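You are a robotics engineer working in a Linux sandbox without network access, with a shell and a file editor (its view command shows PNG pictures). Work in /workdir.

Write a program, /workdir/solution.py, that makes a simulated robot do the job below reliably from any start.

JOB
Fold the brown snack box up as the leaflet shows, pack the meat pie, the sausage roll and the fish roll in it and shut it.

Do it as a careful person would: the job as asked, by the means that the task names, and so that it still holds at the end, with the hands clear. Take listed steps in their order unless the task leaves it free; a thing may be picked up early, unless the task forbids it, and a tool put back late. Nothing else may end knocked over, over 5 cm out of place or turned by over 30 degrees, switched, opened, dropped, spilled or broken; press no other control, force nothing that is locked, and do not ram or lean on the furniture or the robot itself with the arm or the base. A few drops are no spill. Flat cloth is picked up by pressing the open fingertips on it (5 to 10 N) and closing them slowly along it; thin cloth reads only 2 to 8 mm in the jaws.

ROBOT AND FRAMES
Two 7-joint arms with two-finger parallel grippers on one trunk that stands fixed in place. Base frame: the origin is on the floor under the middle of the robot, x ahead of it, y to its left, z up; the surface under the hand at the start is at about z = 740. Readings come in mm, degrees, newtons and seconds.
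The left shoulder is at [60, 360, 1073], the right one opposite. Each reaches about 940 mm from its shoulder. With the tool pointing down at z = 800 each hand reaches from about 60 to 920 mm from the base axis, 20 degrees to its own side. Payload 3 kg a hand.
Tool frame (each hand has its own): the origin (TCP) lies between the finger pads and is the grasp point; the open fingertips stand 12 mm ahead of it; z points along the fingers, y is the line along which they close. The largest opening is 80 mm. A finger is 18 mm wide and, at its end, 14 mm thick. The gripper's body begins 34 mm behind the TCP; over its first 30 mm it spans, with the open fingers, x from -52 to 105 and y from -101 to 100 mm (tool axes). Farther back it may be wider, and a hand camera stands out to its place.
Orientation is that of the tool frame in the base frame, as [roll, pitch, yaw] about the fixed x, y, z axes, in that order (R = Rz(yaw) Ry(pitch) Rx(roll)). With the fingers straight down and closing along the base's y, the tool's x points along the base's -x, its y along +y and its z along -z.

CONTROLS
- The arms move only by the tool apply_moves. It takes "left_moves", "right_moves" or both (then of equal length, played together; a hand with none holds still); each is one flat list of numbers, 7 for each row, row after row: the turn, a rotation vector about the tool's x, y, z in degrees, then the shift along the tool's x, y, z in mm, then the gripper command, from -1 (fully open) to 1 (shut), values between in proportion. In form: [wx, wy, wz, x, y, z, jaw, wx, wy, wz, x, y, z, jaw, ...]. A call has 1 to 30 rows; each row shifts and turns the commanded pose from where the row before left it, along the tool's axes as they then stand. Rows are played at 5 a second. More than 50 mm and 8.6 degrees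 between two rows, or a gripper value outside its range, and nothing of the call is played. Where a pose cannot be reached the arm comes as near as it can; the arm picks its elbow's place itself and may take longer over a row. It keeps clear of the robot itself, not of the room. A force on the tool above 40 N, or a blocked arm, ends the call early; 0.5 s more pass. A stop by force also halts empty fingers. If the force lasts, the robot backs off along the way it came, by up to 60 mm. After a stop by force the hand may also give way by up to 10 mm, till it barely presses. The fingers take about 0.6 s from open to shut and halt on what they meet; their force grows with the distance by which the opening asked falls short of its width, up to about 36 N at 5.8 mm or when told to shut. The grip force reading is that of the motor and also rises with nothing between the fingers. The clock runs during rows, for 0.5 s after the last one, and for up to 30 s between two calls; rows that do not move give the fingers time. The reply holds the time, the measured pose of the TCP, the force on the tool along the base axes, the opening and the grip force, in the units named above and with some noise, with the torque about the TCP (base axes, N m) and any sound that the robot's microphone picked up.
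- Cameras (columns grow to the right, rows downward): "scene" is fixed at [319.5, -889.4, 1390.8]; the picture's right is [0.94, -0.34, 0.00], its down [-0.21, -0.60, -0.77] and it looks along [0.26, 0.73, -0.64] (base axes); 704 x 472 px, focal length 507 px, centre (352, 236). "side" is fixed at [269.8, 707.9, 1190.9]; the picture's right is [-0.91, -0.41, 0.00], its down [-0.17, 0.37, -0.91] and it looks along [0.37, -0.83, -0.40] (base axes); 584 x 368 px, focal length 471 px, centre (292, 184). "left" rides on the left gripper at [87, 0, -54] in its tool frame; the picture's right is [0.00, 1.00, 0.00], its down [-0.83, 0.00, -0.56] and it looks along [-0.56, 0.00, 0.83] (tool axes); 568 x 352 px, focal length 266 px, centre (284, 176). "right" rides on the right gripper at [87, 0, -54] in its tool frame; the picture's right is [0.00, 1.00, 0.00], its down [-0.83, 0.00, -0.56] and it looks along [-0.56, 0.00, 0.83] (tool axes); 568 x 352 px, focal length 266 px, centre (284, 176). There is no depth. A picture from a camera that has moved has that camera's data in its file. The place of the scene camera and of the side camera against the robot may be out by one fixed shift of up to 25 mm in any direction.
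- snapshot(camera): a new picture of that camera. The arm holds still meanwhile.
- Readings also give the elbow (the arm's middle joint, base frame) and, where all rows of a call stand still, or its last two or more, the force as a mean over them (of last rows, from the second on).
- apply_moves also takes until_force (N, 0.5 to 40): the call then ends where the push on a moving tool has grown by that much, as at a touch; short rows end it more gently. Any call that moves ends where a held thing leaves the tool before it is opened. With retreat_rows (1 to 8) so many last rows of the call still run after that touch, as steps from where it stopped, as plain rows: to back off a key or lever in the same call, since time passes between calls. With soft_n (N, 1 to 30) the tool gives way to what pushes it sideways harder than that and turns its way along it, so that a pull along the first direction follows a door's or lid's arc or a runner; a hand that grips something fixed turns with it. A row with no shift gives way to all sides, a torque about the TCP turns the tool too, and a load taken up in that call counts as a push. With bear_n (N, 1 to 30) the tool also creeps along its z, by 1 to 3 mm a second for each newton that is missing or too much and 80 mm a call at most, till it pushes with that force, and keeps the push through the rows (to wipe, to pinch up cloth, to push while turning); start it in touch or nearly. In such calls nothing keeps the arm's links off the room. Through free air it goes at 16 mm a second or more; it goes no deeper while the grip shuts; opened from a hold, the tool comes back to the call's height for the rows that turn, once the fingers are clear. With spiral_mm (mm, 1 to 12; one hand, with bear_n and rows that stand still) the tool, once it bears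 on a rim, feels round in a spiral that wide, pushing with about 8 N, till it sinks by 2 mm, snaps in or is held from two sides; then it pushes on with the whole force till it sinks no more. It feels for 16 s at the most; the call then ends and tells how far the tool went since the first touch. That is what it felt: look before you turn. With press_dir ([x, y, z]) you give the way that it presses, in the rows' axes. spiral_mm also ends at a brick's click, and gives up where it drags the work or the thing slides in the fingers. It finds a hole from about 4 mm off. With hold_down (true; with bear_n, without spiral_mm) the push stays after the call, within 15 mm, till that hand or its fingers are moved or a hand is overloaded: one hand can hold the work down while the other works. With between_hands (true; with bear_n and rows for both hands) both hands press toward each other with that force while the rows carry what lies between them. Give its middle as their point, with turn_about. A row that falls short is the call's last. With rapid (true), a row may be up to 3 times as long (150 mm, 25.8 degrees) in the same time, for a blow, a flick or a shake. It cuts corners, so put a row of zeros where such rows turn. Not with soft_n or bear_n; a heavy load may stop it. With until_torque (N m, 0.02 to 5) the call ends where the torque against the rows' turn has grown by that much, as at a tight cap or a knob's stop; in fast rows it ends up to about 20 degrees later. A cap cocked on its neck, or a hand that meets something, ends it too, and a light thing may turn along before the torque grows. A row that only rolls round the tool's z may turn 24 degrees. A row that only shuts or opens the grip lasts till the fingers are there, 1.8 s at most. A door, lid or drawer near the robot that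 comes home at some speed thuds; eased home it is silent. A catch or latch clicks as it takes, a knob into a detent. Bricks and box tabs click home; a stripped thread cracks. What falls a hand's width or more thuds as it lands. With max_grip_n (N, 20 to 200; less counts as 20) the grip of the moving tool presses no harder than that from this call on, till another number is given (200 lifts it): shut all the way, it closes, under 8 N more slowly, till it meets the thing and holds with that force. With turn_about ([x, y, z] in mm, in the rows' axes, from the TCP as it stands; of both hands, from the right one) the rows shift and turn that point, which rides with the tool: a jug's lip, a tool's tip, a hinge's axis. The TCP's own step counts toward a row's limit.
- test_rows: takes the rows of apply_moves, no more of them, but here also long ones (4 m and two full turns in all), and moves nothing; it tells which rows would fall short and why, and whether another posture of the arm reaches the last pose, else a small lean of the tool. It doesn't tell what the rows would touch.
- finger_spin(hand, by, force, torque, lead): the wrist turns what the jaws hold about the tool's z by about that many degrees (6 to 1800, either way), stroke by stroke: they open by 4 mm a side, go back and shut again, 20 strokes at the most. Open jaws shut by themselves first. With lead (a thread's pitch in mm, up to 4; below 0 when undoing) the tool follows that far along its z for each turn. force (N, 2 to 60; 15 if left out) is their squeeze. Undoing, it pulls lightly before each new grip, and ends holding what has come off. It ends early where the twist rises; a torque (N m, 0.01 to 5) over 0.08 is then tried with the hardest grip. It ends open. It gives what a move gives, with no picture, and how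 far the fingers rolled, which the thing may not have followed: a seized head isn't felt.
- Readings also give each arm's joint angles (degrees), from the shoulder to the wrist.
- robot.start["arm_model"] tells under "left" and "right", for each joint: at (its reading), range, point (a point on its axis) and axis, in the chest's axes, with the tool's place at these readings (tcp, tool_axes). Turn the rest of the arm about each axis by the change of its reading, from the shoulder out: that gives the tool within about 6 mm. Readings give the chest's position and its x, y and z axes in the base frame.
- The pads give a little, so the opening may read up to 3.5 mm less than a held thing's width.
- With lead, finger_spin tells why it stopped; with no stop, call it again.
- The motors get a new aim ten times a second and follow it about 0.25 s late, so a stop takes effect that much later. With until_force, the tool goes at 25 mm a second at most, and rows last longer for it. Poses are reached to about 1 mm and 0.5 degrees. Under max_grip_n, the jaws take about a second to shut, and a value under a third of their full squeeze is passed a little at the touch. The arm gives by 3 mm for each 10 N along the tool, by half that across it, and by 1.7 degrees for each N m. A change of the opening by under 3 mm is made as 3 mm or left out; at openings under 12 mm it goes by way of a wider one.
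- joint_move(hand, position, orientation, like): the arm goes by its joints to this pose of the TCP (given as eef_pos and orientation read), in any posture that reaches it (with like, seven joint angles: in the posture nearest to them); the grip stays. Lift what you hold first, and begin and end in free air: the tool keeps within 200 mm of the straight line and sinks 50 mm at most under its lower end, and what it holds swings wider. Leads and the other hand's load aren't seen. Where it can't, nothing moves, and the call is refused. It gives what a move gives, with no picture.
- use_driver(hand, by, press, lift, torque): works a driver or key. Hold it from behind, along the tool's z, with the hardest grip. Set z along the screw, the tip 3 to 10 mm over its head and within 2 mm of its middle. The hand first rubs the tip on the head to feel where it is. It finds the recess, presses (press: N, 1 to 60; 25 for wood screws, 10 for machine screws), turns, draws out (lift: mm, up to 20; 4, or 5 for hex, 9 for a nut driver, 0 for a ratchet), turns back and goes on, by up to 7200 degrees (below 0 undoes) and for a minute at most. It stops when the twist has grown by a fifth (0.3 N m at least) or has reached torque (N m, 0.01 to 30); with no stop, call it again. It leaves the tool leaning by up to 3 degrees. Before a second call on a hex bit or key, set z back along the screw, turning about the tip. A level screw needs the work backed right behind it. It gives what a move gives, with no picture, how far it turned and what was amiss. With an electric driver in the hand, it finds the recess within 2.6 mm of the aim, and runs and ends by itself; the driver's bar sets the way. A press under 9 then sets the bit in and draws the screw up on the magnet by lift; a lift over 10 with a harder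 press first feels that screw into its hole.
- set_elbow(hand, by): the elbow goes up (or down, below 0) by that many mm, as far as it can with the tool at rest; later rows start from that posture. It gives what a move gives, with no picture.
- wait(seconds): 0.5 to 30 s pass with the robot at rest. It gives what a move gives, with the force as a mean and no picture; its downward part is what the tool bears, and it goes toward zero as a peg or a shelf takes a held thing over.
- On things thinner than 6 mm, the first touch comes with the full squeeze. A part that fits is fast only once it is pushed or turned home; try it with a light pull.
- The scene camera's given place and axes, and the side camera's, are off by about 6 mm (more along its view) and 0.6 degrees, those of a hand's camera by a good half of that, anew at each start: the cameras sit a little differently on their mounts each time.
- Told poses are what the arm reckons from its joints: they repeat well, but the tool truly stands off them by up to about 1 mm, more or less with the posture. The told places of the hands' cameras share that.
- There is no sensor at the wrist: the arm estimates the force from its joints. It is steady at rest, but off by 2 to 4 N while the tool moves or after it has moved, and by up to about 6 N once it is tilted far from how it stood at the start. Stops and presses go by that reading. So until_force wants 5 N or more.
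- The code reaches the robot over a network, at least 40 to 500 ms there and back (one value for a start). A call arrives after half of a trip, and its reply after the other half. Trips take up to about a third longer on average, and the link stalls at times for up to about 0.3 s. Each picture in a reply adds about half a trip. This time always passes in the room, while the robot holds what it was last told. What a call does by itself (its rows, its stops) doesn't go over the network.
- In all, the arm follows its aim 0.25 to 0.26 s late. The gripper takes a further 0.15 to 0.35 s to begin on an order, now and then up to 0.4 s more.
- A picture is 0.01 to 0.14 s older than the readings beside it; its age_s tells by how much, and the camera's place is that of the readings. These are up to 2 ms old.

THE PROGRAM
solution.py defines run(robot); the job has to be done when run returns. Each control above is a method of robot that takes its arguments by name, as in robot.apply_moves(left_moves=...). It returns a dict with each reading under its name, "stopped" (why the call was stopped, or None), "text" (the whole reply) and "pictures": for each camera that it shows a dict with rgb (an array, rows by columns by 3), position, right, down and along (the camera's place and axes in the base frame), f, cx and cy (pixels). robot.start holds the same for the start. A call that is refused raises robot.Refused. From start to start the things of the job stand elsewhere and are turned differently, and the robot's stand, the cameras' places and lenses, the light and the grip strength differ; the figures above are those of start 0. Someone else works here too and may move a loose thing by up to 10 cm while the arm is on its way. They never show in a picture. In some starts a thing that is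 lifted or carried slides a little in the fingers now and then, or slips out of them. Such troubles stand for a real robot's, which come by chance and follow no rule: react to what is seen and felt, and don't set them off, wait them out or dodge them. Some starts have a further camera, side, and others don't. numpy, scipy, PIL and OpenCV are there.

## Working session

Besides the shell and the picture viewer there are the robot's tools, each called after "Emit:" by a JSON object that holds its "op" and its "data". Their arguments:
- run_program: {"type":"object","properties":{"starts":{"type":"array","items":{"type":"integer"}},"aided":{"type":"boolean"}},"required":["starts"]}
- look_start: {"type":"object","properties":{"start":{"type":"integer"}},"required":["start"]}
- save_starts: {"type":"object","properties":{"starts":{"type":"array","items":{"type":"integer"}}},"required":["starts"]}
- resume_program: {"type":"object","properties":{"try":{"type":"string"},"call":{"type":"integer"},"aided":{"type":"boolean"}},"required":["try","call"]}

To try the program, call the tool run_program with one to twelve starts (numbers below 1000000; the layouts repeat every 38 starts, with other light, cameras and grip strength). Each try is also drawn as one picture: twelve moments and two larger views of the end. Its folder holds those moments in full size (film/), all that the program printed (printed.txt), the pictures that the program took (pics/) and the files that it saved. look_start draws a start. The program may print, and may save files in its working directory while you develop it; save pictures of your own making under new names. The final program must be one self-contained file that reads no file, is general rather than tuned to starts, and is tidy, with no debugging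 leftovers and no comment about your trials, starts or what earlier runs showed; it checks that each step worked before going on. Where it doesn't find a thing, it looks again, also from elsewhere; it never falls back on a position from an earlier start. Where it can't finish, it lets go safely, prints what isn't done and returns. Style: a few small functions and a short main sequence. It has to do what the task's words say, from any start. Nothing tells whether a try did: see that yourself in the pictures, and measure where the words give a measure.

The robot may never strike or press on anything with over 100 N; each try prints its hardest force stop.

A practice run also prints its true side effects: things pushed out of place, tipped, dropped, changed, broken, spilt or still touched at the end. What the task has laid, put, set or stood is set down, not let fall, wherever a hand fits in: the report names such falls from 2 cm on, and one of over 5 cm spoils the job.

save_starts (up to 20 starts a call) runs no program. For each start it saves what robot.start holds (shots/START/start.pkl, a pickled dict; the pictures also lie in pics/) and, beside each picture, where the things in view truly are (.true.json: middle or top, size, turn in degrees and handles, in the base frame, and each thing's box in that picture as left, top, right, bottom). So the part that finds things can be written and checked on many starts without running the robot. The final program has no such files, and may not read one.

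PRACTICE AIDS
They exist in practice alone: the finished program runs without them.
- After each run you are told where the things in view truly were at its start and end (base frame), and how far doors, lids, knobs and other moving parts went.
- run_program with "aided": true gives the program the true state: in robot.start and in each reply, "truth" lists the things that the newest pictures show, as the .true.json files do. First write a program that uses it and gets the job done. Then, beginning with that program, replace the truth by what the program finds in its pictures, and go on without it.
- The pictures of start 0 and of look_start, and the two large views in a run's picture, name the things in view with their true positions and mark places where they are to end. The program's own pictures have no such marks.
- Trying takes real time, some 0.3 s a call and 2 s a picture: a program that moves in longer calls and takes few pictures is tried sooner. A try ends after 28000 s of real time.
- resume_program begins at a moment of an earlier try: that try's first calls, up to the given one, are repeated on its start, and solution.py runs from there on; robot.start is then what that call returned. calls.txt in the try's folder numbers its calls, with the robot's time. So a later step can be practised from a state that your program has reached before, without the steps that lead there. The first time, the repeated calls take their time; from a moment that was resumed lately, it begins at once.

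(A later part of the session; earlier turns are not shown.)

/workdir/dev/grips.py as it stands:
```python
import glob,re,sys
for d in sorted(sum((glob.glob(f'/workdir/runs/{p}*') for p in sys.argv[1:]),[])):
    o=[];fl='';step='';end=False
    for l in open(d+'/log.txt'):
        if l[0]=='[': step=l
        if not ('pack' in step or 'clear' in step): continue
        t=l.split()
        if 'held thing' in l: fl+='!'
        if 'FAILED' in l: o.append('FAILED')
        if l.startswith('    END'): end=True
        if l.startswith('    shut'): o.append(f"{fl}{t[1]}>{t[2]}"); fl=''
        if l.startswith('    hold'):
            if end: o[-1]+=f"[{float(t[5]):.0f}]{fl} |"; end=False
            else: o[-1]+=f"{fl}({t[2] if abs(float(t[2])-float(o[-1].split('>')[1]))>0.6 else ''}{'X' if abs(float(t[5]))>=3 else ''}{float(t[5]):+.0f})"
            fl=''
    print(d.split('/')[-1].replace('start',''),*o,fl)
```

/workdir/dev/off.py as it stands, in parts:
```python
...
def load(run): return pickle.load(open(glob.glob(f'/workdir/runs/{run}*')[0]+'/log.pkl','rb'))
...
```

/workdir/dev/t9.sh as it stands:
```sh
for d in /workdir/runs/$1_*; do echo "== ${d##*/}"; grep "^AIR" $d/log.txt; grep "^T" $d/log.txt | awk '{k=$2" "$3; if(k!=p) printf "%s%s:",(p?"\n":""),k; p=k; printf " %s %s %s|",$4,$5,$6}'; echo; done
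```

Emit:
{"op": "run_program", "data": {"starts": [0,5,23,36,11,9], "aided": true}}

```text
start 0: the program ran to its end; ended at 296 s after 189 calls; force stops 0; side effects: none; picture: runs/111_start0/film.png
truly, at the start (base frame, mm): brown snack box middle [600.0, -181.0, 741.0], turned 175.0 degrees; meat pie middle [554.0, 151.0, 753.0], turned 83.0 degrees; brown snack box inside top [600.0, -183.0, 743.0], turned 175.0 degrees; sausage roll middle [784.0, 65.0, 753.0], turned 99.0 degrees; fish roll middle [585.0, 277.0, 752.0], turned -7.0 degrees; brown snack box back wall middle [591.0, -304.0, 741.0], turned to -0.0 degrees (shut 90.0, open 0.0); brown snack box right back ear middle [473.0, -294.0, 741.0], turned to 0.0 degrees (shut 90.0, open 0.0); brown snack box lid middle [581.0, -421.0, 741.0], turned to 0.0 degrees (shut 90.0, open 0.0); brown snack box right lid wing middle [473.0, -416.0, 741.0], turned to 0.0 degrees (shut 90.0, open 0.0); brown snack box right side middle [483.0, -171.0, 741.0], turned to 0.0 degrees (shut 90.0, open 0.0); brown snack box left back ear middle [708.0, -312.0, 741.0], turned to 0.0 degrees (shut 90.0, open 0.0); brown snack box left lid wing middle [689.0, -433.0, 741.0], turned to 0.0 degrees (shut 90.0, open 0.0); brown snack box left side middle [718.0, -190.0, 741.0], turned to 0.0 degrees (shut 90.0, open 0.0); brown snack box lid flap middle [572.0, -534.0, 741.0], turned to 0.0 degrees (shut 90.0, open 0.0); brown snack box front wall middle [610.0, -58.0, 741.0], turned to -0.0 degrees (shut 90.0, open 0.0); brown snack box right front ear middle [493.0, -49.0, 741.0], turned to -0.0 degrees (shut 90.0, open 0.0)
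truly, at the end (base frame, mm): brown snack box middle [600.0, -181.0, 741.0], turned 175.0 degrees; meat pie middle [554.0, 150.0, 753.0], turned 83.0 degrees; brown snack box inside top [600.0, -183.0, 743.0], turned 175.0 degrees; sausage roll middle [785.0, 66.0, 753.0], turned 99.0 degrees; fish roll middle [585.0, 279.0, 752.0], turned -7.0 degrees; brown snack box right front ear middle [493.0, -49.0, 741.0], turned to -0.0 degrees (shut 90.0, open 0.0); brown snack box wall top middle [613.0, -28.0, 741.0], turned to -0.0 degrees (shut 90.0, open 0.0); brown snack box front wall middle [610.0, -58.0, 741.0], turned to -0.0 degrees (shut 90.0, open 0.0); brown snack box inner wall middle [615.0, 1.0, 741.0], turned to -0.0 degrees (shut 90.0, open 0.0); brown snack box lid middle [581.0, -421.0, 741.0], turned to 0.0 degrees (shut 90.0, open 0.0); brown snack box lid flap middle [572.0, -534.0, 741.0], turned to 0.0 degrees (shut 90.0, open 0.0); brown snack box right side middle [483.0, -171.0, 741.0], turned to 0.0 degrees (shut 90.0, open 0.0); brown snack box left lid wing middle [689.0, -433.0, 741.0], turned to 0.0 degrees (shut 90.0, open 0.0); brown snack box right lid wing middle [473.0, -416.0, 741.0], turned to 0.0 degrees (shut 90.0, open 0.0); brown snack box back wall middle [591.0, -304.0, 741.0], turned to -0.0 degrees (shut 90.0, open 0.0); brown snack box left front ear middle [728.0, -68.0, 741.0], turned to -0.0 degrees (shut 90.0, open 0.0)
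truly, parts that move: brown snack box back wall turns from 90 (shut) to 0 (open) degrees: -0 at the start, -0 to -0 on the way, -0 at the end; brown snack box right back ear turns from 90 (shut) to 0 (open) degrees: 0 at the start, 0 to 0 on the way, 0 at the end; brown snack box lid turns from 90 (shut) to 0 (open) degrees: 0 at the start, 0 to 0 on the way, 0 at the end; brown snack box right lid wing turns from 90 (shut) to 0 (open) degrees: 0 at the start, 0 to 0 on the way, 0 at the end; brown snack box right side turns from 90 (shut) to 0 (open) degrees: 0 at the start, 0 to 0 on the way, 0 at the end; brown snack box left back ear turns from 90 (shut) to 0 (open) degrees: 0 at the start, 0 to 0 on the way, 0 at the end; brown snack box left lid wing turns from 90 (shut) to 0 (open) degrees: 0 at the start, 0 to 0 on the way, 0 at the end; brown snack box left side turns from 90 (shut) to 0 (open) degrees: 0 at the start, 0 to 0 on the way, 0 at the end

start 5: the program ran to its end; ended at 263 s after 167 calls; force stops 0; side effects: none; picture: runs/111_start5/film.png
truly, at the start (base frame, mm): brown snack box middle [650.0, 5.0, 741.0], turned 149.0 degrees; meat pie middle [466.0, 334.0, 753.0], turned -9.0 degrees; brown snack box inside top [649.0, 3.0, 743.0], turned 149.0 degrees; sausage roll middle [494.0, 210.0, 753.0], turned -108.0 degrees; fish roll middle [610.0, 278.0, 752.0], turned -15.0 degrees; brown snack box right back ear middle [486.0, -40.0, 741.0], turned to 0.0 degrees (shut 90.0, open 0.0); brown snack box right lid wing middle [432.0, -150.0, 741.0], turned to 0.0 degrees (shut 90.0, open 0.0); brown snack box back wall middle [587.0, -101.0, 741.0], turned to -0.0 degrees (shut 90.0, open 0.0); brown snack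 box right side middle [549.0, 65.0, 741.0], turned to 0.0 degrees (shut 90.0, open 0.0); brown snack box lid middle [527.0, -202.0, 741.0], turned to 0.0 degrees (shut 90.0, open 0.0); brown snack box left back ear middle [689.0, -161.0, 741.0], turned to 0.0 degrees (shut 90.0, open 0.0); brown snack box right front ear middle [612.0, 170.0, 741.0], turned to -0.0 degrees (shut 90.0, open 0.0); brown snack box left lid wing middle [617.0, -261.0, 741.0], turned to 0.0 degrees (shut 90.0, open 0.0); brown snack box lid flap middle [468.0, -300.0, 741.0], turned to 0.0 degrees (shut 90.0, open 0.0); brown snack box left side middle [752.0, -56.0, 741.0], turned to 0.0 degrees (shut 90.0, open 0.0); brown snack box front wall middle [714.0, 111.0, 741.0], turned to -0.0 degrees (shut 90.0, open 0.0)
truly, at the end (base frame, mm): brown snack box middle [650.0, 4.0, 742.0], turned 149.0 degrees; meat pie middle [466.0, 336.0, 753.0], turned -9.0 degrees; brown snack box inside top [649.0, 3.0, 743.0], turned 149.0 degrees; sausage roll middle [493.0, 211.0, 753.0], turned -108.0 degrees; fish roll middle [654.0, 239.0, 754.0], turned -5.0 degrees; brown snack box right front ear middle [612.0, 170.0, 742.0], turned to 0.0 degrees (shut 90.0, open 0.0); brown snack box wall top middle [729.0, 136.0, 742.0], turned to -0.1 degrees (shut 90.0, open 0.0); brown snack box front wall middle [713.0, 110.0, 742.0], turned to 0.1 degrees (shut 90.0, open 0.0); brown snack box inner wall middle [744.0, 161.0, 742.0], turned to -0.0 degrees (shut 90.0, open 0.0); brown snack box lid middle [526.0, -203.0, 741.0], turned to 0.0 degrees (shut 90.0, open 0.0); brown snack box lid flap middle [468.0, -300.0, 741.0], turned to 0.0 degrees (shut 90.0, open 0.0); brown snack box right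 side middle [549.0, 65.0, 742.0], turned to 0.2 degrees (shut 90.0, open 0.0); brown snack box left lid wing middle [617.0, -261.0, 741.0], turned to -0.0 degrees (shut 90.0, open 0.0); brown snack box right lid wing middle [432.0, -151.0, 742.0], turned to 0.1 degrees (shut 90.0, open 0.0); brown snack box back wall middle [587.0, -102.0, 742.0], turned to -0.0 degrees (shut 90.0, open 0.0); brown snack box left back ear middle [689.0, -162.0, 742.0], turned to 0.0 degrees (shut 90.0, open 0.0)
truly, parts that move: brown snack box right back ear turns from 90 (shut) to 0 (open) degrees: 0 at the start, 0 to 0 on the way, -0 at the end; brown snack box right lid wing turns from 90 (shut) to 0 (open) degrees: 0 at the start, 0 to 0.1 on the way, 0.1 at the end; brown snack box back wall turns from 90 (shut) to 0 (open) degrees: -0 at the start, -0 to -0 on the way, -0 at the end; brown snack box right side turns from 90 (shut) to 0 (open) degrees: 0 at the start, 0 to 0.2 on the way, 0.2 at the end; brown snack box lid turns from 90 (shut) to 0 (open) degrees: 0 at the start, 0 to 0 on the way, 0 at the end; brown snack box left back ear turns from 90 (shut) to 0 (open) degrees: 0 at the start, 0 to 0 on the way, 0 at the end; brown snack box right front ear turns from 90 (shut) to 0 (open) degrees: -0 at the start, -0 to -0 on the way, 0 at the end; brown snack box left lid wing turns from 90 (shut) to 0 (open) degrees: 0 at the start, 0 to 0 on the way, -0 at the end

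start 23: the program ran to its end; ended at 295 s after 189 calls; force stops 0; side effects: none; picture: runs/111_start23/film.png
truly, at the start (base frame, mm): brown snack box middle [655.0, -108.0, 741.0], turned 151.0 degrees; meat pie middle [614.0, 199.0, 753.0], turned -153.0 degrees; brown snack box inside top [654.0, -110.0, 743.0], turned 151.0 degrees; sausage roll middle [795.0, 225.0, 753.0], turned 126.0 degrees; fish roll middle [564.0, 325.0, 752.0], turned -168.0 degrees; brown snack box right back ear middle [493.0, -158.0, 741.0], turned to 0.0 degrees (shut 90.0, open 0.0); brown snack box back wall middle [596.0, -216.0, 741.0], turned to -0.0 degrees (shut 90.0, open 0.0); brown snack box right lid wing middle [442.0, -270.0, 741.0], turned to 0.0 degrees (shut 90.0, open 0.0); brown snack box lid middle [538.0, -319.0, 741.0], turned to 0.0 degrees (shut 90.0, open 0.0); brown snack box right side middle [552.0, -51.0, 741.0], turned to 0.0 degrees (shut 90.0, open 0.0); brown snack box left back ear middle [699.0, -272.0, 741.0], turned to 0.0 degrees (shut 90.0, open 0.0); brown snack box left lid wing middle [631.0, -374.0, 741.0], turned to 0.0 degrees (shut 90.0, open 0.0); brown snack box lid flap middle [484.0, -418.0, 741.0], turned to 0.0 degrees (shut 90.0, open 0.0); brown snack box left side middle [759.0, -165.0, 741.0], turned to 0.0 degrees (shut 90.0, open 0.0); brown snack box right front ear middle [611.0, 56.0, 741.0], turned to -0.0 degrees (shut 90.0, open 0.0); brown snack box front wall middle [715.0, 0.0, 741.0], turned to -0.0 degrees (shut 90.0, open 0.0)
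truly, at the end (base frame, mm): brown snack box middle [655.0, -108.0, 741.0], turned 151.0 degrees; meat pie middle [613.0, 200.0, 753.0], turned -153.0 degrees; brown snack box inside top [654.0, -110.0, 743.0], turned 151.0 degrees; sausage roll middle [796.0, 227.0, 753.0], turned 126.0 degrees; fish roll middle [563.0, 326.0, 752.0], turned -167.0 degrees; brown snack box lid middle [538.0, -319.0, 741.0], turned to 0.0 degrees (shut 90.0, open 0.0); brown snack box left lid wing middle [631.0, -374.0, 741.0], turned to 0.0 degrees (shut 90.0, open 0.0); brown snack box lid flap middle [484.0, -418.0, 741.0], turned to 0.0 degrees (shut 90.0, open 0.0); brown snack box back wall middle [596.0, -216.0, 741.0], turned to -0.0 degrees (shut 90.0, open 0.0); brown snack box left back ear middle [699.0, -272.0, 741.0], turned to 0.0 degrees (shut 90.0, open 0.0); brown snack box right lid wing middle [442.0, -270.0, 741.0], turned to 0.0 degrees (shut 90.0, open 0.0); brown snack box right front ear middle [611.0, 56.0, 741.0], turned to -0.0 degrees (shut 90.0, open 0.0); brown snack box right back ear middle [493.0, -158.0, 741.0], turned to 0.0 degrees (shut 90.0, open 0.0); brown snack box inner wall middle [743.0, 52.0, 741.0], turned to -0.0 degrees (shut 90.0, open 0.0); brown snack box left side middle [759.0, -165.0, 741.0], turned to 0.0 degrees (shut 90.0, open 0.0); brown snack box wall top middle [729.0, 26.0, 741.0], turned to -0.0 degrees (shut 90.0, open 0.0)
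truly, parts that move: brown snack box right back ear turns from 90 (shut) to 0 (open) degrees: 0 at the start, 0 to 0 on the way, 0 at the end; brown snack box back wall turns from 90 (shut) to 0 (open) degrees: -0 at the start, -0 to -0 on the way, -0 at the end; brown snack box right lid wing turns from 90 (shut) to 0 (open) degrees: 0 at the start, 0 to 0 on the way, 0 at the end; brown snack box lid turns from 90 (shut) to 0 (open) degrees: 0 at the start, 0 to 0 on the way, 0 at the end; brown snack box right side turns from 90 (shut) to 0 (open) degrees: 0 at the start, 0 to 0 on the way, 0 at the end; brown snack box left back ear turns from 90 (shut) to 0 (open) degrees: 0 at the start, 0 to 0 on the way, 0 at the end; brown snack box left lid wing turns from 90 (shut) to 0 (open) degrees: 0 at the start, 0 to 0 on the way, 0 at the end; brown snack box lid flap turns from 90 (shut) to 0 (open) degrees: 0 at the start, 0 to 0 on the way, 0 at the end

start 36: the program ran to its end; ended at 319 s after 204 calls; force stops 0; side effects: none; picture: runs/111_start36/film.png
truly, at the start (base frame, mm): brown snack box middle [660.0, -168.0, 741.0], turned 163.0 degrees; meat pie middle [511.0, 125.0, 753.0], turned 138.0 degrees; brown snack box inside top [660.0, -170.0, 743.0], turned 163.0 degrees; sausage roll middle [654.0, 133.0, 753.0], turned 121.0 degrees; fish roll middle [752.0, 389.0, 752.0], turned 4.0 degrees; brown snack box back wall middle [625.0, -286.0, 741.0], turned to -0.0 degrees (shut 90.0, open 0.0); brown snack box right back ear middle [512.0, -252.0, 741.0], turned to 0.0 degrees (shut 90.0, open 0.0); brown snack box right side middle [547.0, -134.0, 741.0], turned to 0.0 degrees (shut 90.0, open 0.0); brown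 snack box left back ear middle [738.0, -319.0, 741.0], turned to 0.0 degrees (shut 90.0, open 0.0); brown snack box lid middle [591.0, -399.0, 741.0], turned to 0.0 degrees (shut 90.0, open 0.0); brown snack box left side middle [773.0, -202.0, 741.0], turned to 0.0 degrees (shut 90.0, open 0.0); brown snack box right lid wing middle [486.0, -372.0, 741.0], turned to 0.0 degrees (shut 90.0, open 0.0); brown snack box left lid wing middle [693.0, -433.0, 741.0], turned to 0.0 degrees (shut 90.0, open 0.0); brown snack box front wall middle [695.0, -50.0, 741.0], turned to -0.0 degrees (shut 90.0, open 0.0); brown snack box right front ear middle [582.0, -17.0, 741.0], turned to -0.0 degrees (shut 90.0, open 0.0); brown snack box wall top middle [704.0, -21.0, 741.0], turned to -0.0 degrees (shut 90.0, open 0.0)
truly, at the end (base frame, mm): brown snack box middle [660.0, -168.0, 741.0], turned 163.0 degrees; meat pie middle [511.0, 126.0, 753.0], turned 136.0 degrees; brown snack box inside top [660.0, -170.0, 743.0], turned 163.0 degrees; sausage roll middle [725.0, 128.0, 753.0], turned 124.0 degrees; fish roll middle [751.0, 387.0, 752.0], turned 3.0 degrees; brown snack box lid middle [591.0, -399.0, 741.0], turned to 0.0 degrees (shut 90.0, open 0.0); brown snack box lid flap middle [558.0, -508.0, 741.0], turned to 0.0 degrees (shut 90.0, open 0.0); brown snack box right lid wing middle [486.0, -372.0, 741.0], turned to 0.0 degrees (shut 90.0, open 0.0); brown snack box left lid wing middle [693.0, -433.0, 741.0], turned to 0.0 degrees (shut 90.0, open 0.0); brown snack box back wall middle [625.0, -286.0, 741.0], turned to -0.0 degrees (shut 90.0, open 0.0); brown snack box right back ear middle [512.0, -252.0, 741.0], turned to 0.0 degrees (shut 90.0, open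 0.0); brown snack box left back ear middle [738.0, -319.0, 741.0], turned to 0.0 degrees (shut 90.0, open 0.0); brown snack box right side middle [547.0, -134.0, 741.0], turned to 0.0 degrees (shut 90.0, open 0.0); brown snack box left side middle [773.0, -202.0, 741.0], turned to 0.0 degrees (shut 90.0, open 0.0); brown snack box inner wall middle [712.0, 7.0, 741.0], turned to -0.0 degrees (shut 90.0, open 0.0); brown snack box wall top middle [704.0, -21.0, 741.0], turned to -0.0 degrees (shut 90.0, open 0.0)
truly, parts that move: brown snack box back wall turns from 90 (shut) to 0 (open) degrees: -0 at the start, -0 to -0 on the way, -0 at the end; brown snack box right back ear turns from 90 (shut) to 0 (open) degrees: 0 at the start, 0 to 0 on the way, 0 at the end; brown snack box right side turns from 90 (shut) to 0 (open) degrees: 0 at the start, 0 to 0 on the way, 0 at the end; brown snack box left back ear turns from 90 (shut) to 0 (open) degrees: 0 at the start, 0 to 0 on the way, 0 at the end; brown snack box lid turns from 90 (shut) to 0 (open) degrees: 0 at the start, 0 to 0 on the way, 0 at the end; brown snack box left side turns from 90 (shut) to 0 (open) degrees: 0 at the start, 0 to 0 on the way, 0 at the end; brown snack box right lid wing turns from 90 (shut) to 0 (open) degrees: 0 at the start, 0 to 0 on the way, 0 at the end; brown snack box left lid wing turns from 90 (shut) to 0 (open) degrees: 0 at the start, 0 to 0 on the way, 0 at the end

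start 11: the program ran to its end; ended at 290 s after 176 calls; force stops 0; side effects: none; picture: runs/111_start11/film.png
truly, at the start (base frame, mm): brown snack box middle [520.0, -19.0, 741.0], turned -178.0 degrees; meat pie middle [501.0, 292.0, 753.0], turned -92.0 degrees; brown snack box inside top [520.0, -20.0, 743.0], turned -178.0 degrees; sausage roll middle [424.0, 291.0, 753.0], turned -93.0 degrees; fish roll middle [641.0, 339.0, 752.0], turned 149.0 degrees; brown snack box left back ear middle [642.0, -137.0, 741.0], turned to 0.0 degrees (shut 90.0, open 0.0); brown snack box left side middle [638.0, -15.0, 741.0], turned to 0.0 degrees (shut 90.0, open 0.0); brown snack box back wall middle [524.0, -142.0, 741.0], turned to -0.0 degrees (shut 90.0, open 0.0); brown snack box left lid wing middle [636.0, -260.0, 741.0], turned to 0.0 degrees (shut 90.0, open 0.0); brown snack box lid middle [528.0, -260.0, 741.0], turned to 0.0 degrees (shut 90.0, open 0.0); brown snack box right back ear middle [406.0, -145.0, 741.0], turned to 0.0 degrees (shut 90.0, open 0.0); brown snack box left front ear middle [634.0, 108.0, 741.0], turned to -0.0 degrees (shut 90.0, open 0.0); brown snack box inner wall middle [514.0, 164.0, 741.0], turned to -0.0 degrees (shut 90.0, open 0.0); leaflet middle [939.0, -87.0, 873.0], turned -106.0 degrees; brown snack box right side middle [402.0, -23.0, 741.0], turned to 0.0 degrees (shut 90.0, open 0.0); brown snack box front wall middle [516.0, 105.0, 741.0], turned to -0.0 degrees (shut 90.0, open 0.0)
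truly, at the end (base frame, mm): brown snack box middle [520.0, -19.0, 741.0], turned -178.0 degrees; meat pie middle [522.0, 358.0, 753.0], turned -117.0 degrees; brown snack box inside top [520.0, -20.0, 743.0], turned -178.0 degrees; sausage roll middle [427.0, 290.0, 753.0], turned -95.0 degrees; fish roll middle [641.0, 339.0, 752.0], turned 148.0 degrees; brown snack box lid middle [528.0, -260.0, 741.0], turned to 0.0 degrees (shut 90.0, open 0.0); brown snack box inner wall middle [514.0, 164.0, 741.0], turned to -0.0 degrees (shut 90.0, open 0.0); brown snack box left front ear middle [634.0, 108.0, 741.0], turned to -0.0 degrees (shut 90.0, open 0.0); brown snack box right lid wing middle [421.0, -267.0, 741.0], turned to 0.0 degrees (shut 90.0, open 0.0); brown snack box lid flap middle [532.0, -373.0, 741.0], turned to 0.0 degrees (shut 90.0, open 0.0); brown snack box wall top middle [515.0, 134.0, 741.0], turned to -0.0 degrees (shut 90.0, open 0.0); brown snack box left lid wing middle [636.0, -260.0, 741.0], turned to 0.0 degrees (shut 90.0, open 0.0); brown snack box back wall middle [524.0, -142.0, 741.0], turned to -0.0 degrees (shut 90.0, open 0.0); brown snack box front wall middle [516.0, 105.0, 741.0], turned to -0.0 degrees (shut 90.0, open 0.0); brown snack box right back ear middle [406.0, -145.0, 741.0], turned to 0.0 degrees (shut 90.0, open 0.0); brown snack box left back ear middle [642.0, -137.0, 741.0], turned to 0.0 degrees (shut 90.0, open 0.0)
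truly, parts that move: brown snack box left back ear turns from 90 (shut) to 0 (open) degrees: 0 at the start, 0 to 0 on the way, 0 at the end; brown snack box left side turns from 90 (shut) to 0 (open) degrees: 0 at the start, 0 to 0 on the way, 0 at the end; brown snack box back wall turns from 90 (shut) to 0 (open) degrees: -0 at the start, -0 to -0 on the way, -0 at the end; brown snack box left lid wing turns from 90 (shut) to 0 (open) degrees: 0 at the start, 0 to 0 on the way, 0 at the end; brown snack box lid turns from 90 (shut) to 0 (open) degrees: 0 at the start, 0 to 0 on the way, 0 at the end; brown snack box right back ear turns from 90 (shut) to 0 (open) degrees: 0 at the start, 0 to 0 on the way, 0 at the end; brown snack box left front ear turns from 90 (shut) to 0 (open) degrees: -0 at the start, -0 to -0 on the way, -0 at the end; brown snack box inner wall turns from 90 (shut) to 0 (open) degrees: -0 at the start, -0 to -0 on the way, -0 at the end

start 9: the program ran to its end; ended at 227 s after 157 calls; force stops 0; side effects: none; picture: runs/111_start9/film.png
truly, at the start (base frame, mm): brown snack box middle [593.0, -34.0, 741.0], turned -176.0 degrees; meat pie middle [476.0, 369.0, 753.0], turned 4.0 degrees; brown snack box inside top [593.0, -36.0, 743.0], turned -176.0 degrees; sausage roll middle [702.0, 378.0, 753.0], turned -8.0 degrees; fish roll middle [612.0, 264.0, 752.0], turned 41.0 degrees; brown snack box left back ear middle [719.0, -149.0, 741.0], turned to 0.0 degrees (shut 90.0, open 0.0); brown snack box back wall middle [601.0, -157.0, 741.0], turned to -0.0 degrees (shut 90.0, open 0.0); brown snack box left side middle [711.0, -26.0, 741.0], turned to 0.0 degrees (shut 90.0, open 0.0); brown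 snack box left lid wing middle [717.0, -271.0, 741.0], turned to 0.0 degrees (shut 90.0, open 0.0); brown snack box lid middle [609.0, -275.0, 741.0], turned to 0.0 degrees (shut 90.0, open 0.0); brown snack box right back ear middle [483.0, -165.0, 741.0], turned to 0.0 degrees (shut 90.0, open 0.0); leaflet middle [952.0, -94.0, 873.0], turned -97.0 degrees; brown snack box right side middle [475.0, -42.0, 741.0], turned to 0.0 degrees (shut 90.0, open 0.0); brown snack box left front ear middle [702.0, 96.0, 741.0], turned to -0.0 degrees (shut 90.0, open 0.0); brown snack box front wall middle [584.0, 89.0, 741.0], turned to -0.0 degrees (shut 90.0, open 0.0); brown snack box inner wall middle [580.0, 148.0, 741.0], turned to -0.0 degrees (shut 90.0, open 0.0)
truly, at the end (base frame, mm): brown snack box middle [593.0, -34.0, 741.0], turned -176.0 degrees; meat pie middle [476.0, 371.0, 753.0], turned 3.0 degrees; brown snack box inside top [593.0, -36.0, 743.0], turned -176.0 degrees; sausage roll middle [772.0, 311.0, 753.0], turned -5.0 degrees; fish roll middle [612.0, 266.0, 752.0], turned 41.0 degrees; brown snack box inner wall middle [580.0, 148.0, 741.0], turned to -0.0 degrees (shut 90.0, open 0.0); brown snack box wall top middle [582.0, 119.0, 741.0], turned to -0.0 degrees (shut 90.0, open 0.0); brown snack box front wall middle [584.0, 89.0, 741.0], turned to -0.0 degrees (shut 90.0, open 0.0); brown snack box left front ear middle [702.0, 96.0, 741.0], turned to -0.0 degrees (shut 90.0, open 0.0); brown snack box lid middle [609.0, -275.0, 741.0], turned to 0.0 degrees (shut 90.0, open 0.0); brown snack box right lid wing middle [502.0, -286.0, 741.0], turned to 0.0 degrees (shut 90.0, open 0.0); brown snack box right front ear middle [467.0, 80.0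, 741.0], turned to -0.0 degrees (shut 90.0, open 0.0); brown snack box lid flap middle [617.0, -388.0, 741.0], turned to 0.0 degrees (shut 90.0, open 0.0); brown snack box back wall middle [601.0, -157.0, 741.0], turned to -0.0 degrees (shut 90.0, open 0.0); brown snack box left lid wing middle [717.0, -271.0, 741.0], turned to 0.0 degrees (shut 90.0, open 0.0); brown snack box right back ear middle [483.0, -165.0, 741.0], turned to 0.0 degrees (shut 90.0, open 0.0)
truly, parts that move: brown snack box left back ear turns from 90 (shut) to 0 (open) degrees: 0 at the start, 0 to 0 on the way, 0 at the end; brown snack box back wall turns from 90 (shut) to 0 (open) degrees: -0 at the start, -0 to -0 on the way, -0 at the end; brown snack box left side turns from 90 (shut) to 0 (open) degrees: 0 at the start, 0 to 0 on the way, 0 at the end; brown snack box left lid wing turns from 90 (shut) to 0 (open) degrees: 0 at the start, 0 to 0 on the way, 0 at the end; brown snack box lid turns from 90 (shut) to 0 (open) degrees: 0 at the start, 0 to 0 on the way, 0 at the end; brown snack box right back ear turns from 90 (shut) to 0 (open) degrees: 0 at the start, 0 to 0 on the way, 0 at the end; brown snack box right side turns from 90 (shut) to 0 (open) degrees: 0 at the start, 0 to 0 on the way, 0 at the end; brown snack box left front ear turns from 90 (shut) to 0 (open) degrees: -0 at the start, -0 to -0 on the way, -0 at the end
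```

```bash
cd /workdir; python dev/grips.py 111
```

```text
111_0 !54>53.5(+1)[0] | 37>37.3(X+8) 37>35.3(36.0X+17) 36>36.3!(X+4) 36>35.0(-0)[-0] | 29>27.4(-0)[-0] | !54>52.5(+1)[-0] | 36>36.0(X+4) !35>34.0(-0)[-0] | 29>28.4(X+24) 29>28.4(X+24) 29>28.4(X+21) 28>28.4(X+23) 28>28.4(X+23) 28>28.4(X+23) FAILED 
111_11 54>54.3(X-13) 53>53.0!(X+12) 52>52.1!(+1)[-1] | 37>37.4(X+11) 37>35.5(+3)[6] | 29>28.9(X+22) 29>28.9(X+23) 29>29.1(X+23) 28>28.3(-0)[6] | 52>52.4(+1)[-1] | 37>37.4(+0)[10] | 28>28.3(-0)[8] | 
111_23 !54>52.8(+0)[-0] | 37>37.2(+1)[11] | 29>29.1(+0)[2] | !54>54.6(53.6X+26) !53>52.3(X+28) !52>52.5(X+25) !52>52.3(+0)[-60] | 37>36.9(X+32) 37>37.2(X+29) 36>34.3(+0)[0] | 29>29.1(X+25) 29>29.1(X+26) 29>29.1(X+24) 28>26.3(X+8) 28>28.1(-0)[4] | 
111_36 !54>53.8(X+11) !53>52.9(X+24) !52>51.8(+1)[-0] | 37>37.0(X+27) 37>37.0(X+26) 36>36.1(X+28) 36>36.1(X+27) 35>33.1(X+16) 35>33.4(-0)[-0] | 29>27.6(-0)[0] | !52>52.2(X+6) !52>52.2(+1)[-0] | 35>35.4(X+29) 35>35.4(X+28) 35>35.4(X+27) 34>32.7(-0)[-0] | 29>29.0(+1)[4] | 
111_5 54>54.3(X+7) !53>51.7(+0)[-0] | 37>36.9(+1)[6] | 29>29.3(+0)[5] | 53>53.6(+1)[-1] | 37>37.2(X+6) 37>35.3(36.1X+12) 36>34.6(-0)[0] | 29>29.3(-0)[-114] | FAILED 
111_9 54>54.3(X-13) 53>53.1!(X+15) !52>52.2(+1)[0] | 37>37.2(+1)[14] | 29>29.4(+1)[9] | 52>52.5(+1)[-0] | 37>37.2(+0)[16] | 29>29.1(+1)[3] | 
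```

```bash
cd /workdir; python - <<'EOF'
import pickle,numpy as np
L,S=pickle.load(open('runs/111_start36/log.pkl','rb'))
n=0
for e in L:
    if e.get('bj'):
        t=e['truth'].get('sausage roll')
        if t and np.linalg.norm(np.array(t['centre'][:2])-e['aim'][0,:2])<30:
            n+=1
            if n in(1,8,20): print(e['clock'],t)
EOF
grep -A14 "fish roll" runs/111_start5/log.txt | tail -22 | cut -c1-220; grep -B3 -A3 "moved -6" runs/111_start23/log.txt | cut -c1-200; grep -h AIR runs/109_start36/log.txt runs/109_start10/log.txt; cat dev/x8.py
```

```text
103.4 {'name': 'sausage roll', 'centre': [726.0, 129.0, 753.0], 'size': [105.0, 38.0, 27.0], 'yaw': 125.0, 'tilt': 0, 'foot_top_z': [740.0, 767.0]}
132.2 {'name': 'sausage roll', 'centre': [726.0, 129.0, 753.0], 'size': [105.0, 38.0, 27.0], 'yaw': 125.0, 'tilt': 0, 'foot_top_z': [740.0, 767.0]}
271.6 {'name': 'sausage roll', 'centre': [726.0, 128.0, 754.0], 'size': [105.0, 38.0, 27.0], 'yaw': 124.0, 'tilt': 0, 'foot_top_z': [740.0, 767.0]}
    hold 53.0 53.2 1.0 moved -0.6 of 87 ('meat pie', 33.0)
  [178] sight z=150 sausage roll [ 492.6  211.8 -107.9] off [0.  0.1 0.1] err [-1.3 -1.9] 0
  [182] sight z=42 sausage roll [ 492.7  211.1 -107.9] off [0.6 0.3 0.1] err [-0.7 -1.5] 0
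    shut 37 37.2 1.1
    hold 37.0 37.2 1.1 moved 5.6 of 95 ('sausage roll', 15.0)
    shut 37 35.3 2.3
    hold 35.5 36.1 2.6 moved 11.9 of 96 ('sausage roll', 10.0)
    shut 36 34.6 1.8
    hold 34.6 34.6 1.7 moved -0.0 of 96 ('sausage roll', 18.0)
--
  [228] sight z=150 fish roll [686.  257.7 -15.9] off [0.4 0.4 0.1] err [-1.5  1.4] 0
  [231] sight z=42 fish roll [685.7 257.8 -15.8] off [0.3 0.  0.1] err [-1.8  1.4] 0
    shut 29 29.3 1.0
    hold 29.0 29.3 1.4 moved -0.0 of 118 ('fish roll', 18.0)
    END
    hold 29.0 28.9 0.0 moved -114.4 of 118 ('fish roll', 2.0)
    [249.5] L -96,236,4,15,0,0,29 e 1,1,22 F 1,1,-1 28.9/0 q -3,12,-14,2 | R 61,-257,220,121,0,0,80 e 0,0,0 F -1,0,0 80.2/0 q -17,30,-2,-76 | stopped in row 1 (left hand): the force on the tool changed by as much as was 
    [251.5] L -96,236,4,15,0,0,29 e 1,0,22 F 0,0,0 28.9/0 q -3,12,-14,2 | R 60,-257,220,121,0,0,80 e 0,0,0 F -1,0,0 80.2/0 q -17,30,-2,-76 | stopped in row 1 (left hand): the force on the tool changed by as much as was a
    [253.7] L -96,236,4,15,0,0,29 e 1,1,22 F 1,1,-1 28.9/0 q -3,12,-14,2 | R 60,-257,220,121,0,0,80 e 0,0,0 F -2,0,0 80.2/0 q -17,30,-2,-76 | stopped in row 1 (left hand): the force on the tool changed by as much as was 
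  FAILED blocked
    [255.8] L -96,237,4,15,0,0,29 e 0,0,22 F 0,0,0 28.9/0 q -3,12,-14,2 | R 60,-258,220,121,0,0,80 e 0,0,0 F -2,0,0 80.2/0 q -17,30,-2,-76 | stopped in row 1 (left hand): the force on the tool changed by as much as was a
  [262] look [648.5   4.  -30.6] err [-1.8 -0.   0.2] n=346 q3 36 30
AIR 45,51 52,51 45,45 52,45 52,45 52,45 45,47 52,46 shut 19.9 19.8
AIR 70.2,70.2 41.2,41.2 63.2,63.0 23.2,23.0 50.1,50.1 33.1,33.1 79.8,79.4
AIR 48,40 45,45 42,40 56,40 41,48 48,56 45,48 40,48 shut 20.0 18.5
AIR 70.0,69.5 42.0,41.5 63.0,63.5 23.0,22.3 50.0,50.3 33.0,33.3 79.5,80.0
def exp(cell):
    R = cell.robot; out = []; sg = [1]
    def go(qs, m=0.4, **kw):
        rows = []
        for q in qs:
            sg[0] *= -1; rows += [0, 0, 0, m*sg[0], 0, 0, 1-q/40]
        t0 = cell.reading['clock']; r = cell.reading = R.apply_moves(left_moves=rows, **kw)
        return (round(r['clock']-t0, 1), r['left_opening'], r['left_finger_force'], bool(r['stopped']))
    def wait():
        t0 = cell.reading['clock']; r = cell.reading = R.wait(seconds=0.5)
        return (round(r['clock']-t0, 1), r['left_opening'], r['left_finger_force'], False)
    kind = 'meat pie'
    for view in vantage_views(cell):
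        seen = blobs(view, cell.box)
        if len(seen) >= 3: break
    for pastry in sorted(seen, key=partial(unlikeness, kind=kind)):
        found, place = close_in(cell, make_room(cell, pastry, seen), [kind])
        if found: break
    lower(cell, place, grasp_at(place, 75))
    q = 51
    styles = {'r58.1': (58, [q-3, q]), 'r58.2': (58, [q-3, q-3, q]), 'r66.1': (66, [q-3, q]), 'r75.2': (75, [q-3, q-3, q]),
              'r58.1b': (58, [q-4, q]), 'direct': (75, [q])}
    for rnd in range(8):
        for name, (a, qs) in styles.items():
            if name == 'direct' and rnd < 5: continue
            go([75], 0); go([a], 0)
            out.append((name, [go(qs)]+[wait() for _ in range(2)]))
    pickle.dump(out, open('trials.pkl', 'wb'))
    raise SystemExit
STEPS[1] = ('clear the table', exp, None)
```

```bash
cd /workdir; grep -l sleep dev/*.py runs/*/solution.py | head -20; ls dev | tr '\n' ' '; for f in dev/x[1-47].py dev/x6.py; do echo "== $f"; grep -v "^\s*$" $f | cut -c1-200 | head -40; done 2>/dev/null | head -150
```

```text
e1.py e10.py e11.py e12.py e13.py e14.py e15.py e16.py e17.py e18.py e19.py e2.py e20.py e21.py e22.py e23.py e24.py e25.py e26.py e27.py e28.py e29.py e3.py e30.py e31.py e32.py e4.py e5.py e6.py e7.py e8.py e9.py ed.py edge.py edge2.py edges.txt grips.py handprof.py kin.py l002.png l004.png l007.png l009.png l011.png l014.png l016.png l018.png l021.png lay.py lg.py lg.sh lib0.py lib1.py lib2.py m_a.png m_b.png m_c.png mock.py mont.py o014.png o016.png o018.png o021.png off.py ortho.py src_bak_102 src_bak_110 summ.py t.png t1.py t2.png t9.sh tr.py tv1.py tv2.py wid.py x1.py x2.py x3.py x4.py x5.py x6.py x7.py x8.py x9.py == dev/x1.py
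def play(self, path, **guard):
    s=None
    if len(path)>22 and STEP[0].startswith('lay'):
        for a,b in ((0,11),(11,14),(14,16),(16,18)):
            s=_play(self,path[a:b],**guard); r=self.reading; e=(self.measured()-path[b-1])[:,:3]
            dlog(b,self.aim[0],e[0],e[1],np.array(r['left_force']),np.array(r['right_force']),r['left_opening'],np.array(r['left_joint angles']).round(),s)
            self.view('left'); dlog('    ',trueframe(TRUTH),TRUTH.get('left front ear',{}).get('now'))
            if s: raise SystemExit
        raise SystemExit
    return _play(self,path,**guard)
Arms.play=play
== dev/x2.py
def roll_inner_wall(cell):
    def jaws(y, z, lean, gap):
        return FRONT.at(y, z, lean, -gap / 2, gap)
    holder = pose(0, -135, 0, 90, rx=20)
    keys = [((142, 39, 20, 80), 0), ((96, 42, 25, 80), 12), ((97, 42, 42, 80), 5), ((97, 42, 42, 48), 8),
            ((97, 39, 12, 40), 2), ((97, 32, 0, 36), 1), ((97, 13, 0, 36), 5), ((97, 13, 0, 26), 3)]
    cell.move([jaws(150, 130, 15, 80), jaws(150, 60, 20, 80), jaws(*keys[0][0])], hover(holder))
    cell.move(right=press(holder, -1))
    cell.clicks = 0
    cell.move([jaws(*key) for (a, _), (b, n) in zip(keys, keys[1:]) for key in np.linspace(a, b, n + 1)[1:]], step=8); probe(cell, 'rolled', ('scene',))
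    def sq(lean, w): return moved(jaws(98, 14, lean, w), gap=0)
    cell.move([sq(0, 22)] * 6); probe(cell, 'shut', ('scene',)); dlog(cell.reading['left_finger_force'])
    for k in range(3):
        cell.move([sq(0, cell.reading['left_opening'])] * 12); probe(cell, 'hold', ('scene',))
    for k in range(3):
        for lean in (6, 12, 0):
            cell.move([sq(lean, cell.reading['left_opening'])] * 4); probe(cell, f'lean {lean}', ('scene',))
        if cell.reading['left_opening'] < 12: break
    cell.move([jaws(99, 14, 0, 14)] * 5); probe(cell, 'open', ('scene',))
    raise SystemExit
STEPS[10] = (STEPS[10][0], roll_inner_wall, STEPS[10][2])
== dev/x3.py
_go = Arms.go
def go(self, frame, left=(), right=(), **kw):
    r = _go(self, frame, left, right, **kw)
    if 'wing' in STEP[0] and self.aim[:, 2].max() < 60: probe(self, f'n{len(left)},{len(right)}', ('scene',))
    return r
Arms.go = go
== dev/x4.py
def exp(cell):
    R = cell.robot
    def go(qs, m=0, ax=3):
        t0 = go.t; r = R.apply_moves(left_moves=[v for k, q in enumerate(qs) for v in (*[m*(-1)**k*(i == ax) for i in range(6)], 1-q/40)]); go.t = r['clock']
        return f"{r['clock']-t0:.1f}s:{r['left_opening']}"
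    go.t = 0; go([48])
    for d in (0.5, 1, 1.4, 1.7, 2, 2.5, -1, -1.4, -1.7, -2.5):
        out = []
        for _ in range(2):
            go([48]); a = go([27]); out.append(a+'>'+go([27+d]*3))
        dlog('rest', d, *out)
    for m in (0, 1, 3, 8):
        for d in (0, 1, 1.4, 2, 2.8):
            out = []
            for _ in range(3):
                go([48]); out.append(go([27]+[27+d]*5, m))
            dlog('move', m, d, *out)
    raise SystemExit
STEPS[0] = ('find the card', exp, None)
== dev/x7.py
def gap_px(rgb):
    g = rgb.astype(np.float32); grey = (g.min(2)/(g.max(2)+1) > 0.8) & (g.mean(2) > 95)
    band = grey[300:318].astype(float); xs = np.arange(568)
    L, Rr = band[:, :284], band[:, 284:]
    return (Rr.sum(0) @ xs[284:])/max(Rr.sum(), 1)-(L.sum(0) @ xs[:284])/max(L.sum(), 1)
def exp(cell):
    R = cell.robot
    def go(qs, m=0):
        r = R.apply_moves(left_moves=[v for k, q in enumerate(qs) for v in (0, 0, 0, m*(-1)**k, 0, 0, 1-q/40)]); cell.reading = r
        return f"@{r['clock']:.1f} {r['left_opening']}/{r['left_finger_force']}"+('!'+r['stopped'][:7] if r['stopped'] else '')
    for kind, gaps in (('meat pie', (53, 52, 51, 50)), ('sausage roll', (35.4, 35, 35, 34))):
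        for view in vantage_views(cell):
            seen = blobs(view, cell.box)
            if len(seen) >= 3: break
        for pastry in sorted(seen, key=partial(unlikeness, kind=kind)):
            found, place = close_in(cell, make_room(cell, pastry, seen), [kind])
            if found: break
        w = PASTRIES[kind].width
        lower(cell, place, grasp_at(place, w+18))
        cal = []
        for q in (w+3, w+18):
            go([q]); cal.append((gap_px(R.snapshot(camera='left')['pictures']['left']['rgb']), cell.reading['left_opening']))
        k = (cal[1][1]-cal[0][1])/(cal[1][0]-cal[0][0])
        for n, gap in enumerate(gaps):
            a = go([80]); b = go([gap], 0.3*(-1)**n); o = []
            for _ in range(12):
                r = R.snapshot(camera='left'); o.append(f"{cal[0][1]+k*(gap_px(r['pictures']['left']['rgb'])-cal[0][0]):.1f}")
            r = R.wait(seconds=0.5)
            dlog('T', kind[:4], gap, a, b, '|', *o, f"| @{r['clock']:.1f} {r['left_opening']}/{r['left_finger_force']}", [l for l in r['text'].split('\n') if 'held' in l])
        go([w+18]); cell.aim = cell.measured(); cell.aim[0, 6] = w+18; cell.rise(130)
    raise SystemExit
STEPS[1] = ('clear the table', exp, None)
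== dev/x6.py
def tz(cell, kind):
    e = pastry_end0(cell); t = TRUTH.get(kind); return e, (t['centre'][2]-740 if t else -1)
def pastry_end0(cell):
    TRUTH.clear(); return _bj(cell)
def rd(cell):
    r = cell.reading; return f"{r['left_opening']}/{r['left_finger_force']}"
def exp(cell):
    for kind, gap in (('sausage roll', 35), ('fish roll', 27), ('meat pie', 52.5)):
        try:
            for view in vantage_views(cell):
                seen = blobs(view, cell.box)
                if len(seen) >= 3: break
            for pastry in sorted(seen, key=partial(unlikeness, kind=kind)):
                found, place = close_in(cell, make_room(cell, pastry, seen), [kind])
                if found: break
            else: raise Failed('not found '+kind)
            w = PASTRIES[kind].width
            if not lower(cell, place, grasp_at(place, w+18)): raise Failed('blocked')
            g = grasp_at(place, gap)
            for rnd in range(4):
                o = []
                cell.go(place, [moved(g, gap=w+1.5)]); o.append('c '+rd(cell))
                cell.go(place, [moved(g, gap=w+8)]); cell.go(place, [moved(g, z=z, gap=w+8) for z in (10, 30)]); cell.go(place, [moved(g, z=30)]); o.append('air '+rd(cell)); f0 = cell.reading['left_fo
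                for zs in ((24, 22, 20, 18), (16, 14, 12), (10, 8, 6), (4, 2, 1, 0)):
                    cell.go(place, [moved(g, z=z) for z in zs]); o.append(f"F{cell.reading['left_force'][2]-f0:.0f} e{cell.measured()[0,2]-cell.aim[0,2]:.1f} "+rd(cell))
                e0, z0 = tz(cell, kind)
                cell.go(place, [moved(g, z=z) for z in (3, 8, 13, 18, 18, 18)]); e1, z1 = tz(cell, kind); o.append(f"up {rd(cell)} d{e1-e0:.0f} z{z0:.0f},{z1-18:.0f}")
                goal = place+(-90, -60, 25)
                carry(cell, g, place, goal, 33); carry(cell, g, goal, place, 33); e2, z2 = tz(cell, kind); o.append(f"carried {rd(cell)} d{e2-e0:.0f} z{z2-33:.0f}")
                cell.go(place, [moved(g, z=z) for z in (20, 13, 8, 5, 3, 2, 1)]+[moved(g, z=1, gap=w+10)]*3+[moved(g, gap=w+10)])
                dlog('W', kind[:4], ' | '.join(o))
        except Failed as e:
            dlog('  FAILED', e); recover(cell)
    raise SystemExit
STEPS[1] = ('clear the table', exp, None)
```

```bash
cd /workdir; for d in $(grep -l "gap_px" runs/*/solution.py); do d=$(dirname $d); echo $d; grep "^T " $d/log.txt | cut -c1-190; done; bash dev/t9.sh 109 | cut -c1-260 | head -30
```

```text
runs/106_start36
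T meat 53 @46.7 80.0/0.1 @48.0 46.5/9.0!stopped | 45.8 50.3 53.4 53.4 53.7 53.5 52.3 52.3 52.2 52.3 52.3 52.2 | @51.2 52.2/1.8 []
T meat 52 @52.4 80.0/0.0 @53.6 46.0/10.0!stopped | 45.2 52.3 52.3 52.7 52.7 51.4 51.0 51.2 51.3 51.4 51.4 51.3 | @56.9 51.5/1.3 []
T meat 51 @58.3 80.0/0.1 @59.7 45.1/11.6!stopped | 44.6 48.0 51.1 51.5 51.6 51.2 59.2 60.9 60.9 54.0 51.9 49.8 | @62.9 51.1/3.2 []
T meat 50 @64.2 79.6/0.1 @65.4 44.2/10.9!stopped | 43.9 49.4 49.9 50.2 50.2 50.2 50.1 50.4 50.2 50.1 50.1 50.1 | @68.7 50.1/1.6 []
T saus 35.4 @86.5 80.0/0.0 @88.1 35.0/1.5 | 34.4 34.3 34.4 34.4 34.5 34.6 34.4 34.5 34.4 34.3 34.4 34.5 | @91.4 35.2/1.9 []
T saus 35 @93.0 80.0/0.0 @95.2 34.5/0.1 | 33.9 33.9 34.2 34.3 34.3 34.3 34.3 34.4 34.3 34.3 34.2 34.3 | @98.5 35.0/0.7 []
T saus 35 @99.9 80.0/0.1 @101.3 35.2/0.0 | 34.5 34.6 34.5 34.5 34.6 34.5 34.6 34.5 34.6 34.5 34.6 34.5 | @104.6 35.2/0.0 []
T saus 34 @106.0 79.8/0.1 @107.6 32.7/2.0 | 31.7 31.5 31.5 31.8 31.8 31.6 31.5 31.7 31.7 31.8 31.8 31.8 | @110.8 32.4/1.7 []
runs/106_start5
T meat 53 @52.7 79.8/0.0 @54.0 53.2/1.6 | 49.9 50.0 50.7 49.7 50.5 51.5 50.5 51.1 50.5 49.4 50.5 53.0 | @58.8 53.2/1.8 []
T meat 52 @60.0 80.2/0.2!stopped @61.5 52.4/1.5 | 50.2 49.0 51.0 50.1 48.1 49.0 50.6 48.8 49.3 48.9 49.2 48.8 | @66.4 52.4/1.2 []
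T meat 51 @67.7 80.2/0.0 @69.0 51.7/1.7 | 49.3 49.7 48.2 47.9 47.5 48.2 48.5 48.3 48.4 48.0 48.0 49.3 | @74.0 51.7/1.8 []
T meat 50 @75.3 79.4/0.0 @76.7 50.2/3.2 | 46.9 47.6 46.5 47.0 46.9 47.4 47.2 47.2 47.2 46.4 45.4 46.7 | @81.7 50.2/2.7 []
T saus 35.4 @103.2 80.2/0.1 @104.7 35.7/1.7 | 34.0 36.2 36.5 42.4 35.2 36.1 34.0 36.8 37.7 37.9 35.5 37.3 | @109.7 35.3/1.6 []
T saus 35 @111.1 80.2/0.1 @112.8 35.0/1.3 | 39.2 36.4 33.3 35.2 37.3 40.3 39.0 36.8 37.8 37.9 39.8 34.7 | @117.6 35.0/1.6 []
T saus 35 @118.9 79.8/0.1 @120.8 33.8/2.6!stopped | 34.6 36.1 35.9 33.5 37.9 33.2 35.8 32.0 35.0 43.8 36.5 40.2 | @125.8 33.4/2.6 []
T saus 34 @127.3 80.2/0.1 @128.8 34.2/2.5 | 33.7 35.9 37.3 36.0 35.8 36.2 31.9 34.6 38.9 35.6 46.4 36.3 | @133.6 34.2/2.4 []
== 109_start0
AIR 56,56 60,54 62,55 54,55 59,55 60,55 54,55 60,60 shut 25.6 28.0
AIR 70.0,70.3 41.2,41.2 63.0,63.4 23.1,22.4 50.2,50.5 33.0,33.3 79.9,79.9
meat 48: 1.2s:41.6/11.2! 47.9/1.3 | 1.0s:48.2/1.0 48.2/1.4 | 1.2s:46.9/1.8! 46.9/1.7 | 1.4s:47.2/1.2! 46.9/1.5 | 1.5s:47.5/2.0! 47.5/1.7 |
saus 32: 1.3s:32.3/3.8 32.3/3.7 | 1.4s:32.3/3.6 32.3/3.3 | 1.2s:32.7/3.9 32.7/4.1 | 1.2s:32.7/3.9 32.7/3.7 |
fish 24: 1.2s:25.1/5.0 25.1/5.1 | 1.3s:23.4/4.0! 23.8/5.0 | 1.2s:24.8/3.4 24.8/3.5 | 1.0s:24.8/3.1 24.8/2.5 |
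== 109_start10
AIR 48,40 45,45 42,40 56,40 41,48 48,56 45,48 40,48 shut 20.0 18.5
AIR 70.0,69.5 42.0,41.5 63.0,63.5 23.0,22.3 50.0,50.3 33.0,33.3 79.5,80.0
meat 48: 1.2s:49.1/3.6 49.0/3.5 | 1.3s:49.3/2.7 49.2/3.4 | 1.2s:49.7/3.5 49.4/3.2 | 2.1s:49.0/3.9 48.8/3.3 | 1.1s:49.3/3.6 49.1/3.3 |
saus 32: 1.2s:33.2/2.7 33.2/3.2 | 1.1s:33.4/3.0 33.3/2.6 | 1.1s:32.8/4.8 32.9/3.1 | 1.2s:33.2/3.0 33.1/3.0 |
fish 24: 1.2s:25.6/3.6 25.5/4.2 | 1.2s:25.3/5.3 25.3/4.6 | 1.2s:25.7/3.4 25.7/3.8 | 1.3s:25.4/4.1 25.4/4.5 |
== 109_start11
AIR 56,50 56,50 56,53 53,53 50,50 55,56 56,50 56,56 shut 23.5 23.4
AIR 70.5,69.7 41.4,41.8 63.5,62.9 23.4,22.8 50.4,50.7 33.4,32.9 80.0,80.0
meat 48: 1.3s:48.8/3.5 48.8/3.8 | 1.4s:49.0/3.7 49.0/3.3 | 1.3s:49.0/3.7 49.0/3.5 | 2.0s:47.9/2.6! 48.3/2.1 | 1.2s:46.5/3.3! 46.4/3.3 |
saus 32: 1.3s:33.1/3.1 33.1/3.5 | 2.3s:31.5/0.0! 31.7/1.1 | 1.2s:32.1/1.4 32.1/1.6 | 1.3s:30.8/2.0 30.6/2.1 |
fish 24: 1.3s:25.3/4.3 25.3/5.0 | 1.4s:23.9/7.6! 23.9/8.1 | 1.2s:25.3/4.0 25.3/3.8 | 2.1s:24.3/0.1! 23.8/1.3 |
== 109_start27
AIR 55,55 56,55 60,55 55,55 55,55 55,55 60,59 56,60 shut 29.8 30.5
AIR 70.0,69.8 41.9,41.8 62.9,62.8 22.9,22.8 50.9,50.8 32.9,32.8 79.8,80.0
meat 48: 1.2s:48.8/3.7 48.7/3.7 | 1.2s:48.7/4.2 48.7/3.8 | 1.2s:48.6/3.3 48.6/3.6 | 1.1s:48.5/3.8 48.5/4.1 | 1.1s:48.5/2.8 48.5/4.0 |
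saus 32: 1.2s:32.9/3.1 32.9/3.7 | 1.2s:32.8/3.3 32.8/3.5 | 1.2s:32.6/3.5 32.6/3.3 | 0.9s:32.6/4.0 32.6/4.1 |
fish 24: 1.2s:25.0/5.6 25.0/5.6 | 1.2s:25.1/4.8 25.1/4.7 | 1.3s:25.2/4.3 25.2/4.7 | 2.3s:24.4/3.6! 24.5/3.9 |
== 109_start36
AIR 45,51 52,51 45,45 52,45 52,45 52,45 45,47 52,46 shut 19.9 19.8
AIR 70.2,70.2 41.2,41.2 63.2,63.0 23.2,23.0 50.1,50.1 33.1,33.1 79.8,79.4
meat 48: 1.2s:46.7/6.6! 46.7/6.3 | 1.4s:48.8/2.8 48.8/4.0 | 1.4s:43.0/12.5! 48.5/2.5 | 1.2s:42.3/11.3! 49.0/2.1 | 1.2s:42.1/10.6! 48.8/3.4 |
saus 32: 1.2s:31.5/0.2 31.5/0.2 | 1.2s:31.5/0.2 31.5/0.1 | 1.4s:31.5/0.1 31.5/0.0 | 1.2s:31.5/0.0 31.5/0.0 |
fish 24: 1.6s:19.3/13.3! 23.7/0.6 | 1.2s:23.9/0.4 23.9/0.8 | 1.9s:23.7/0.4 23.9/0.7 | 1.4s:24.2/0.6 24.4/1.4 |
```

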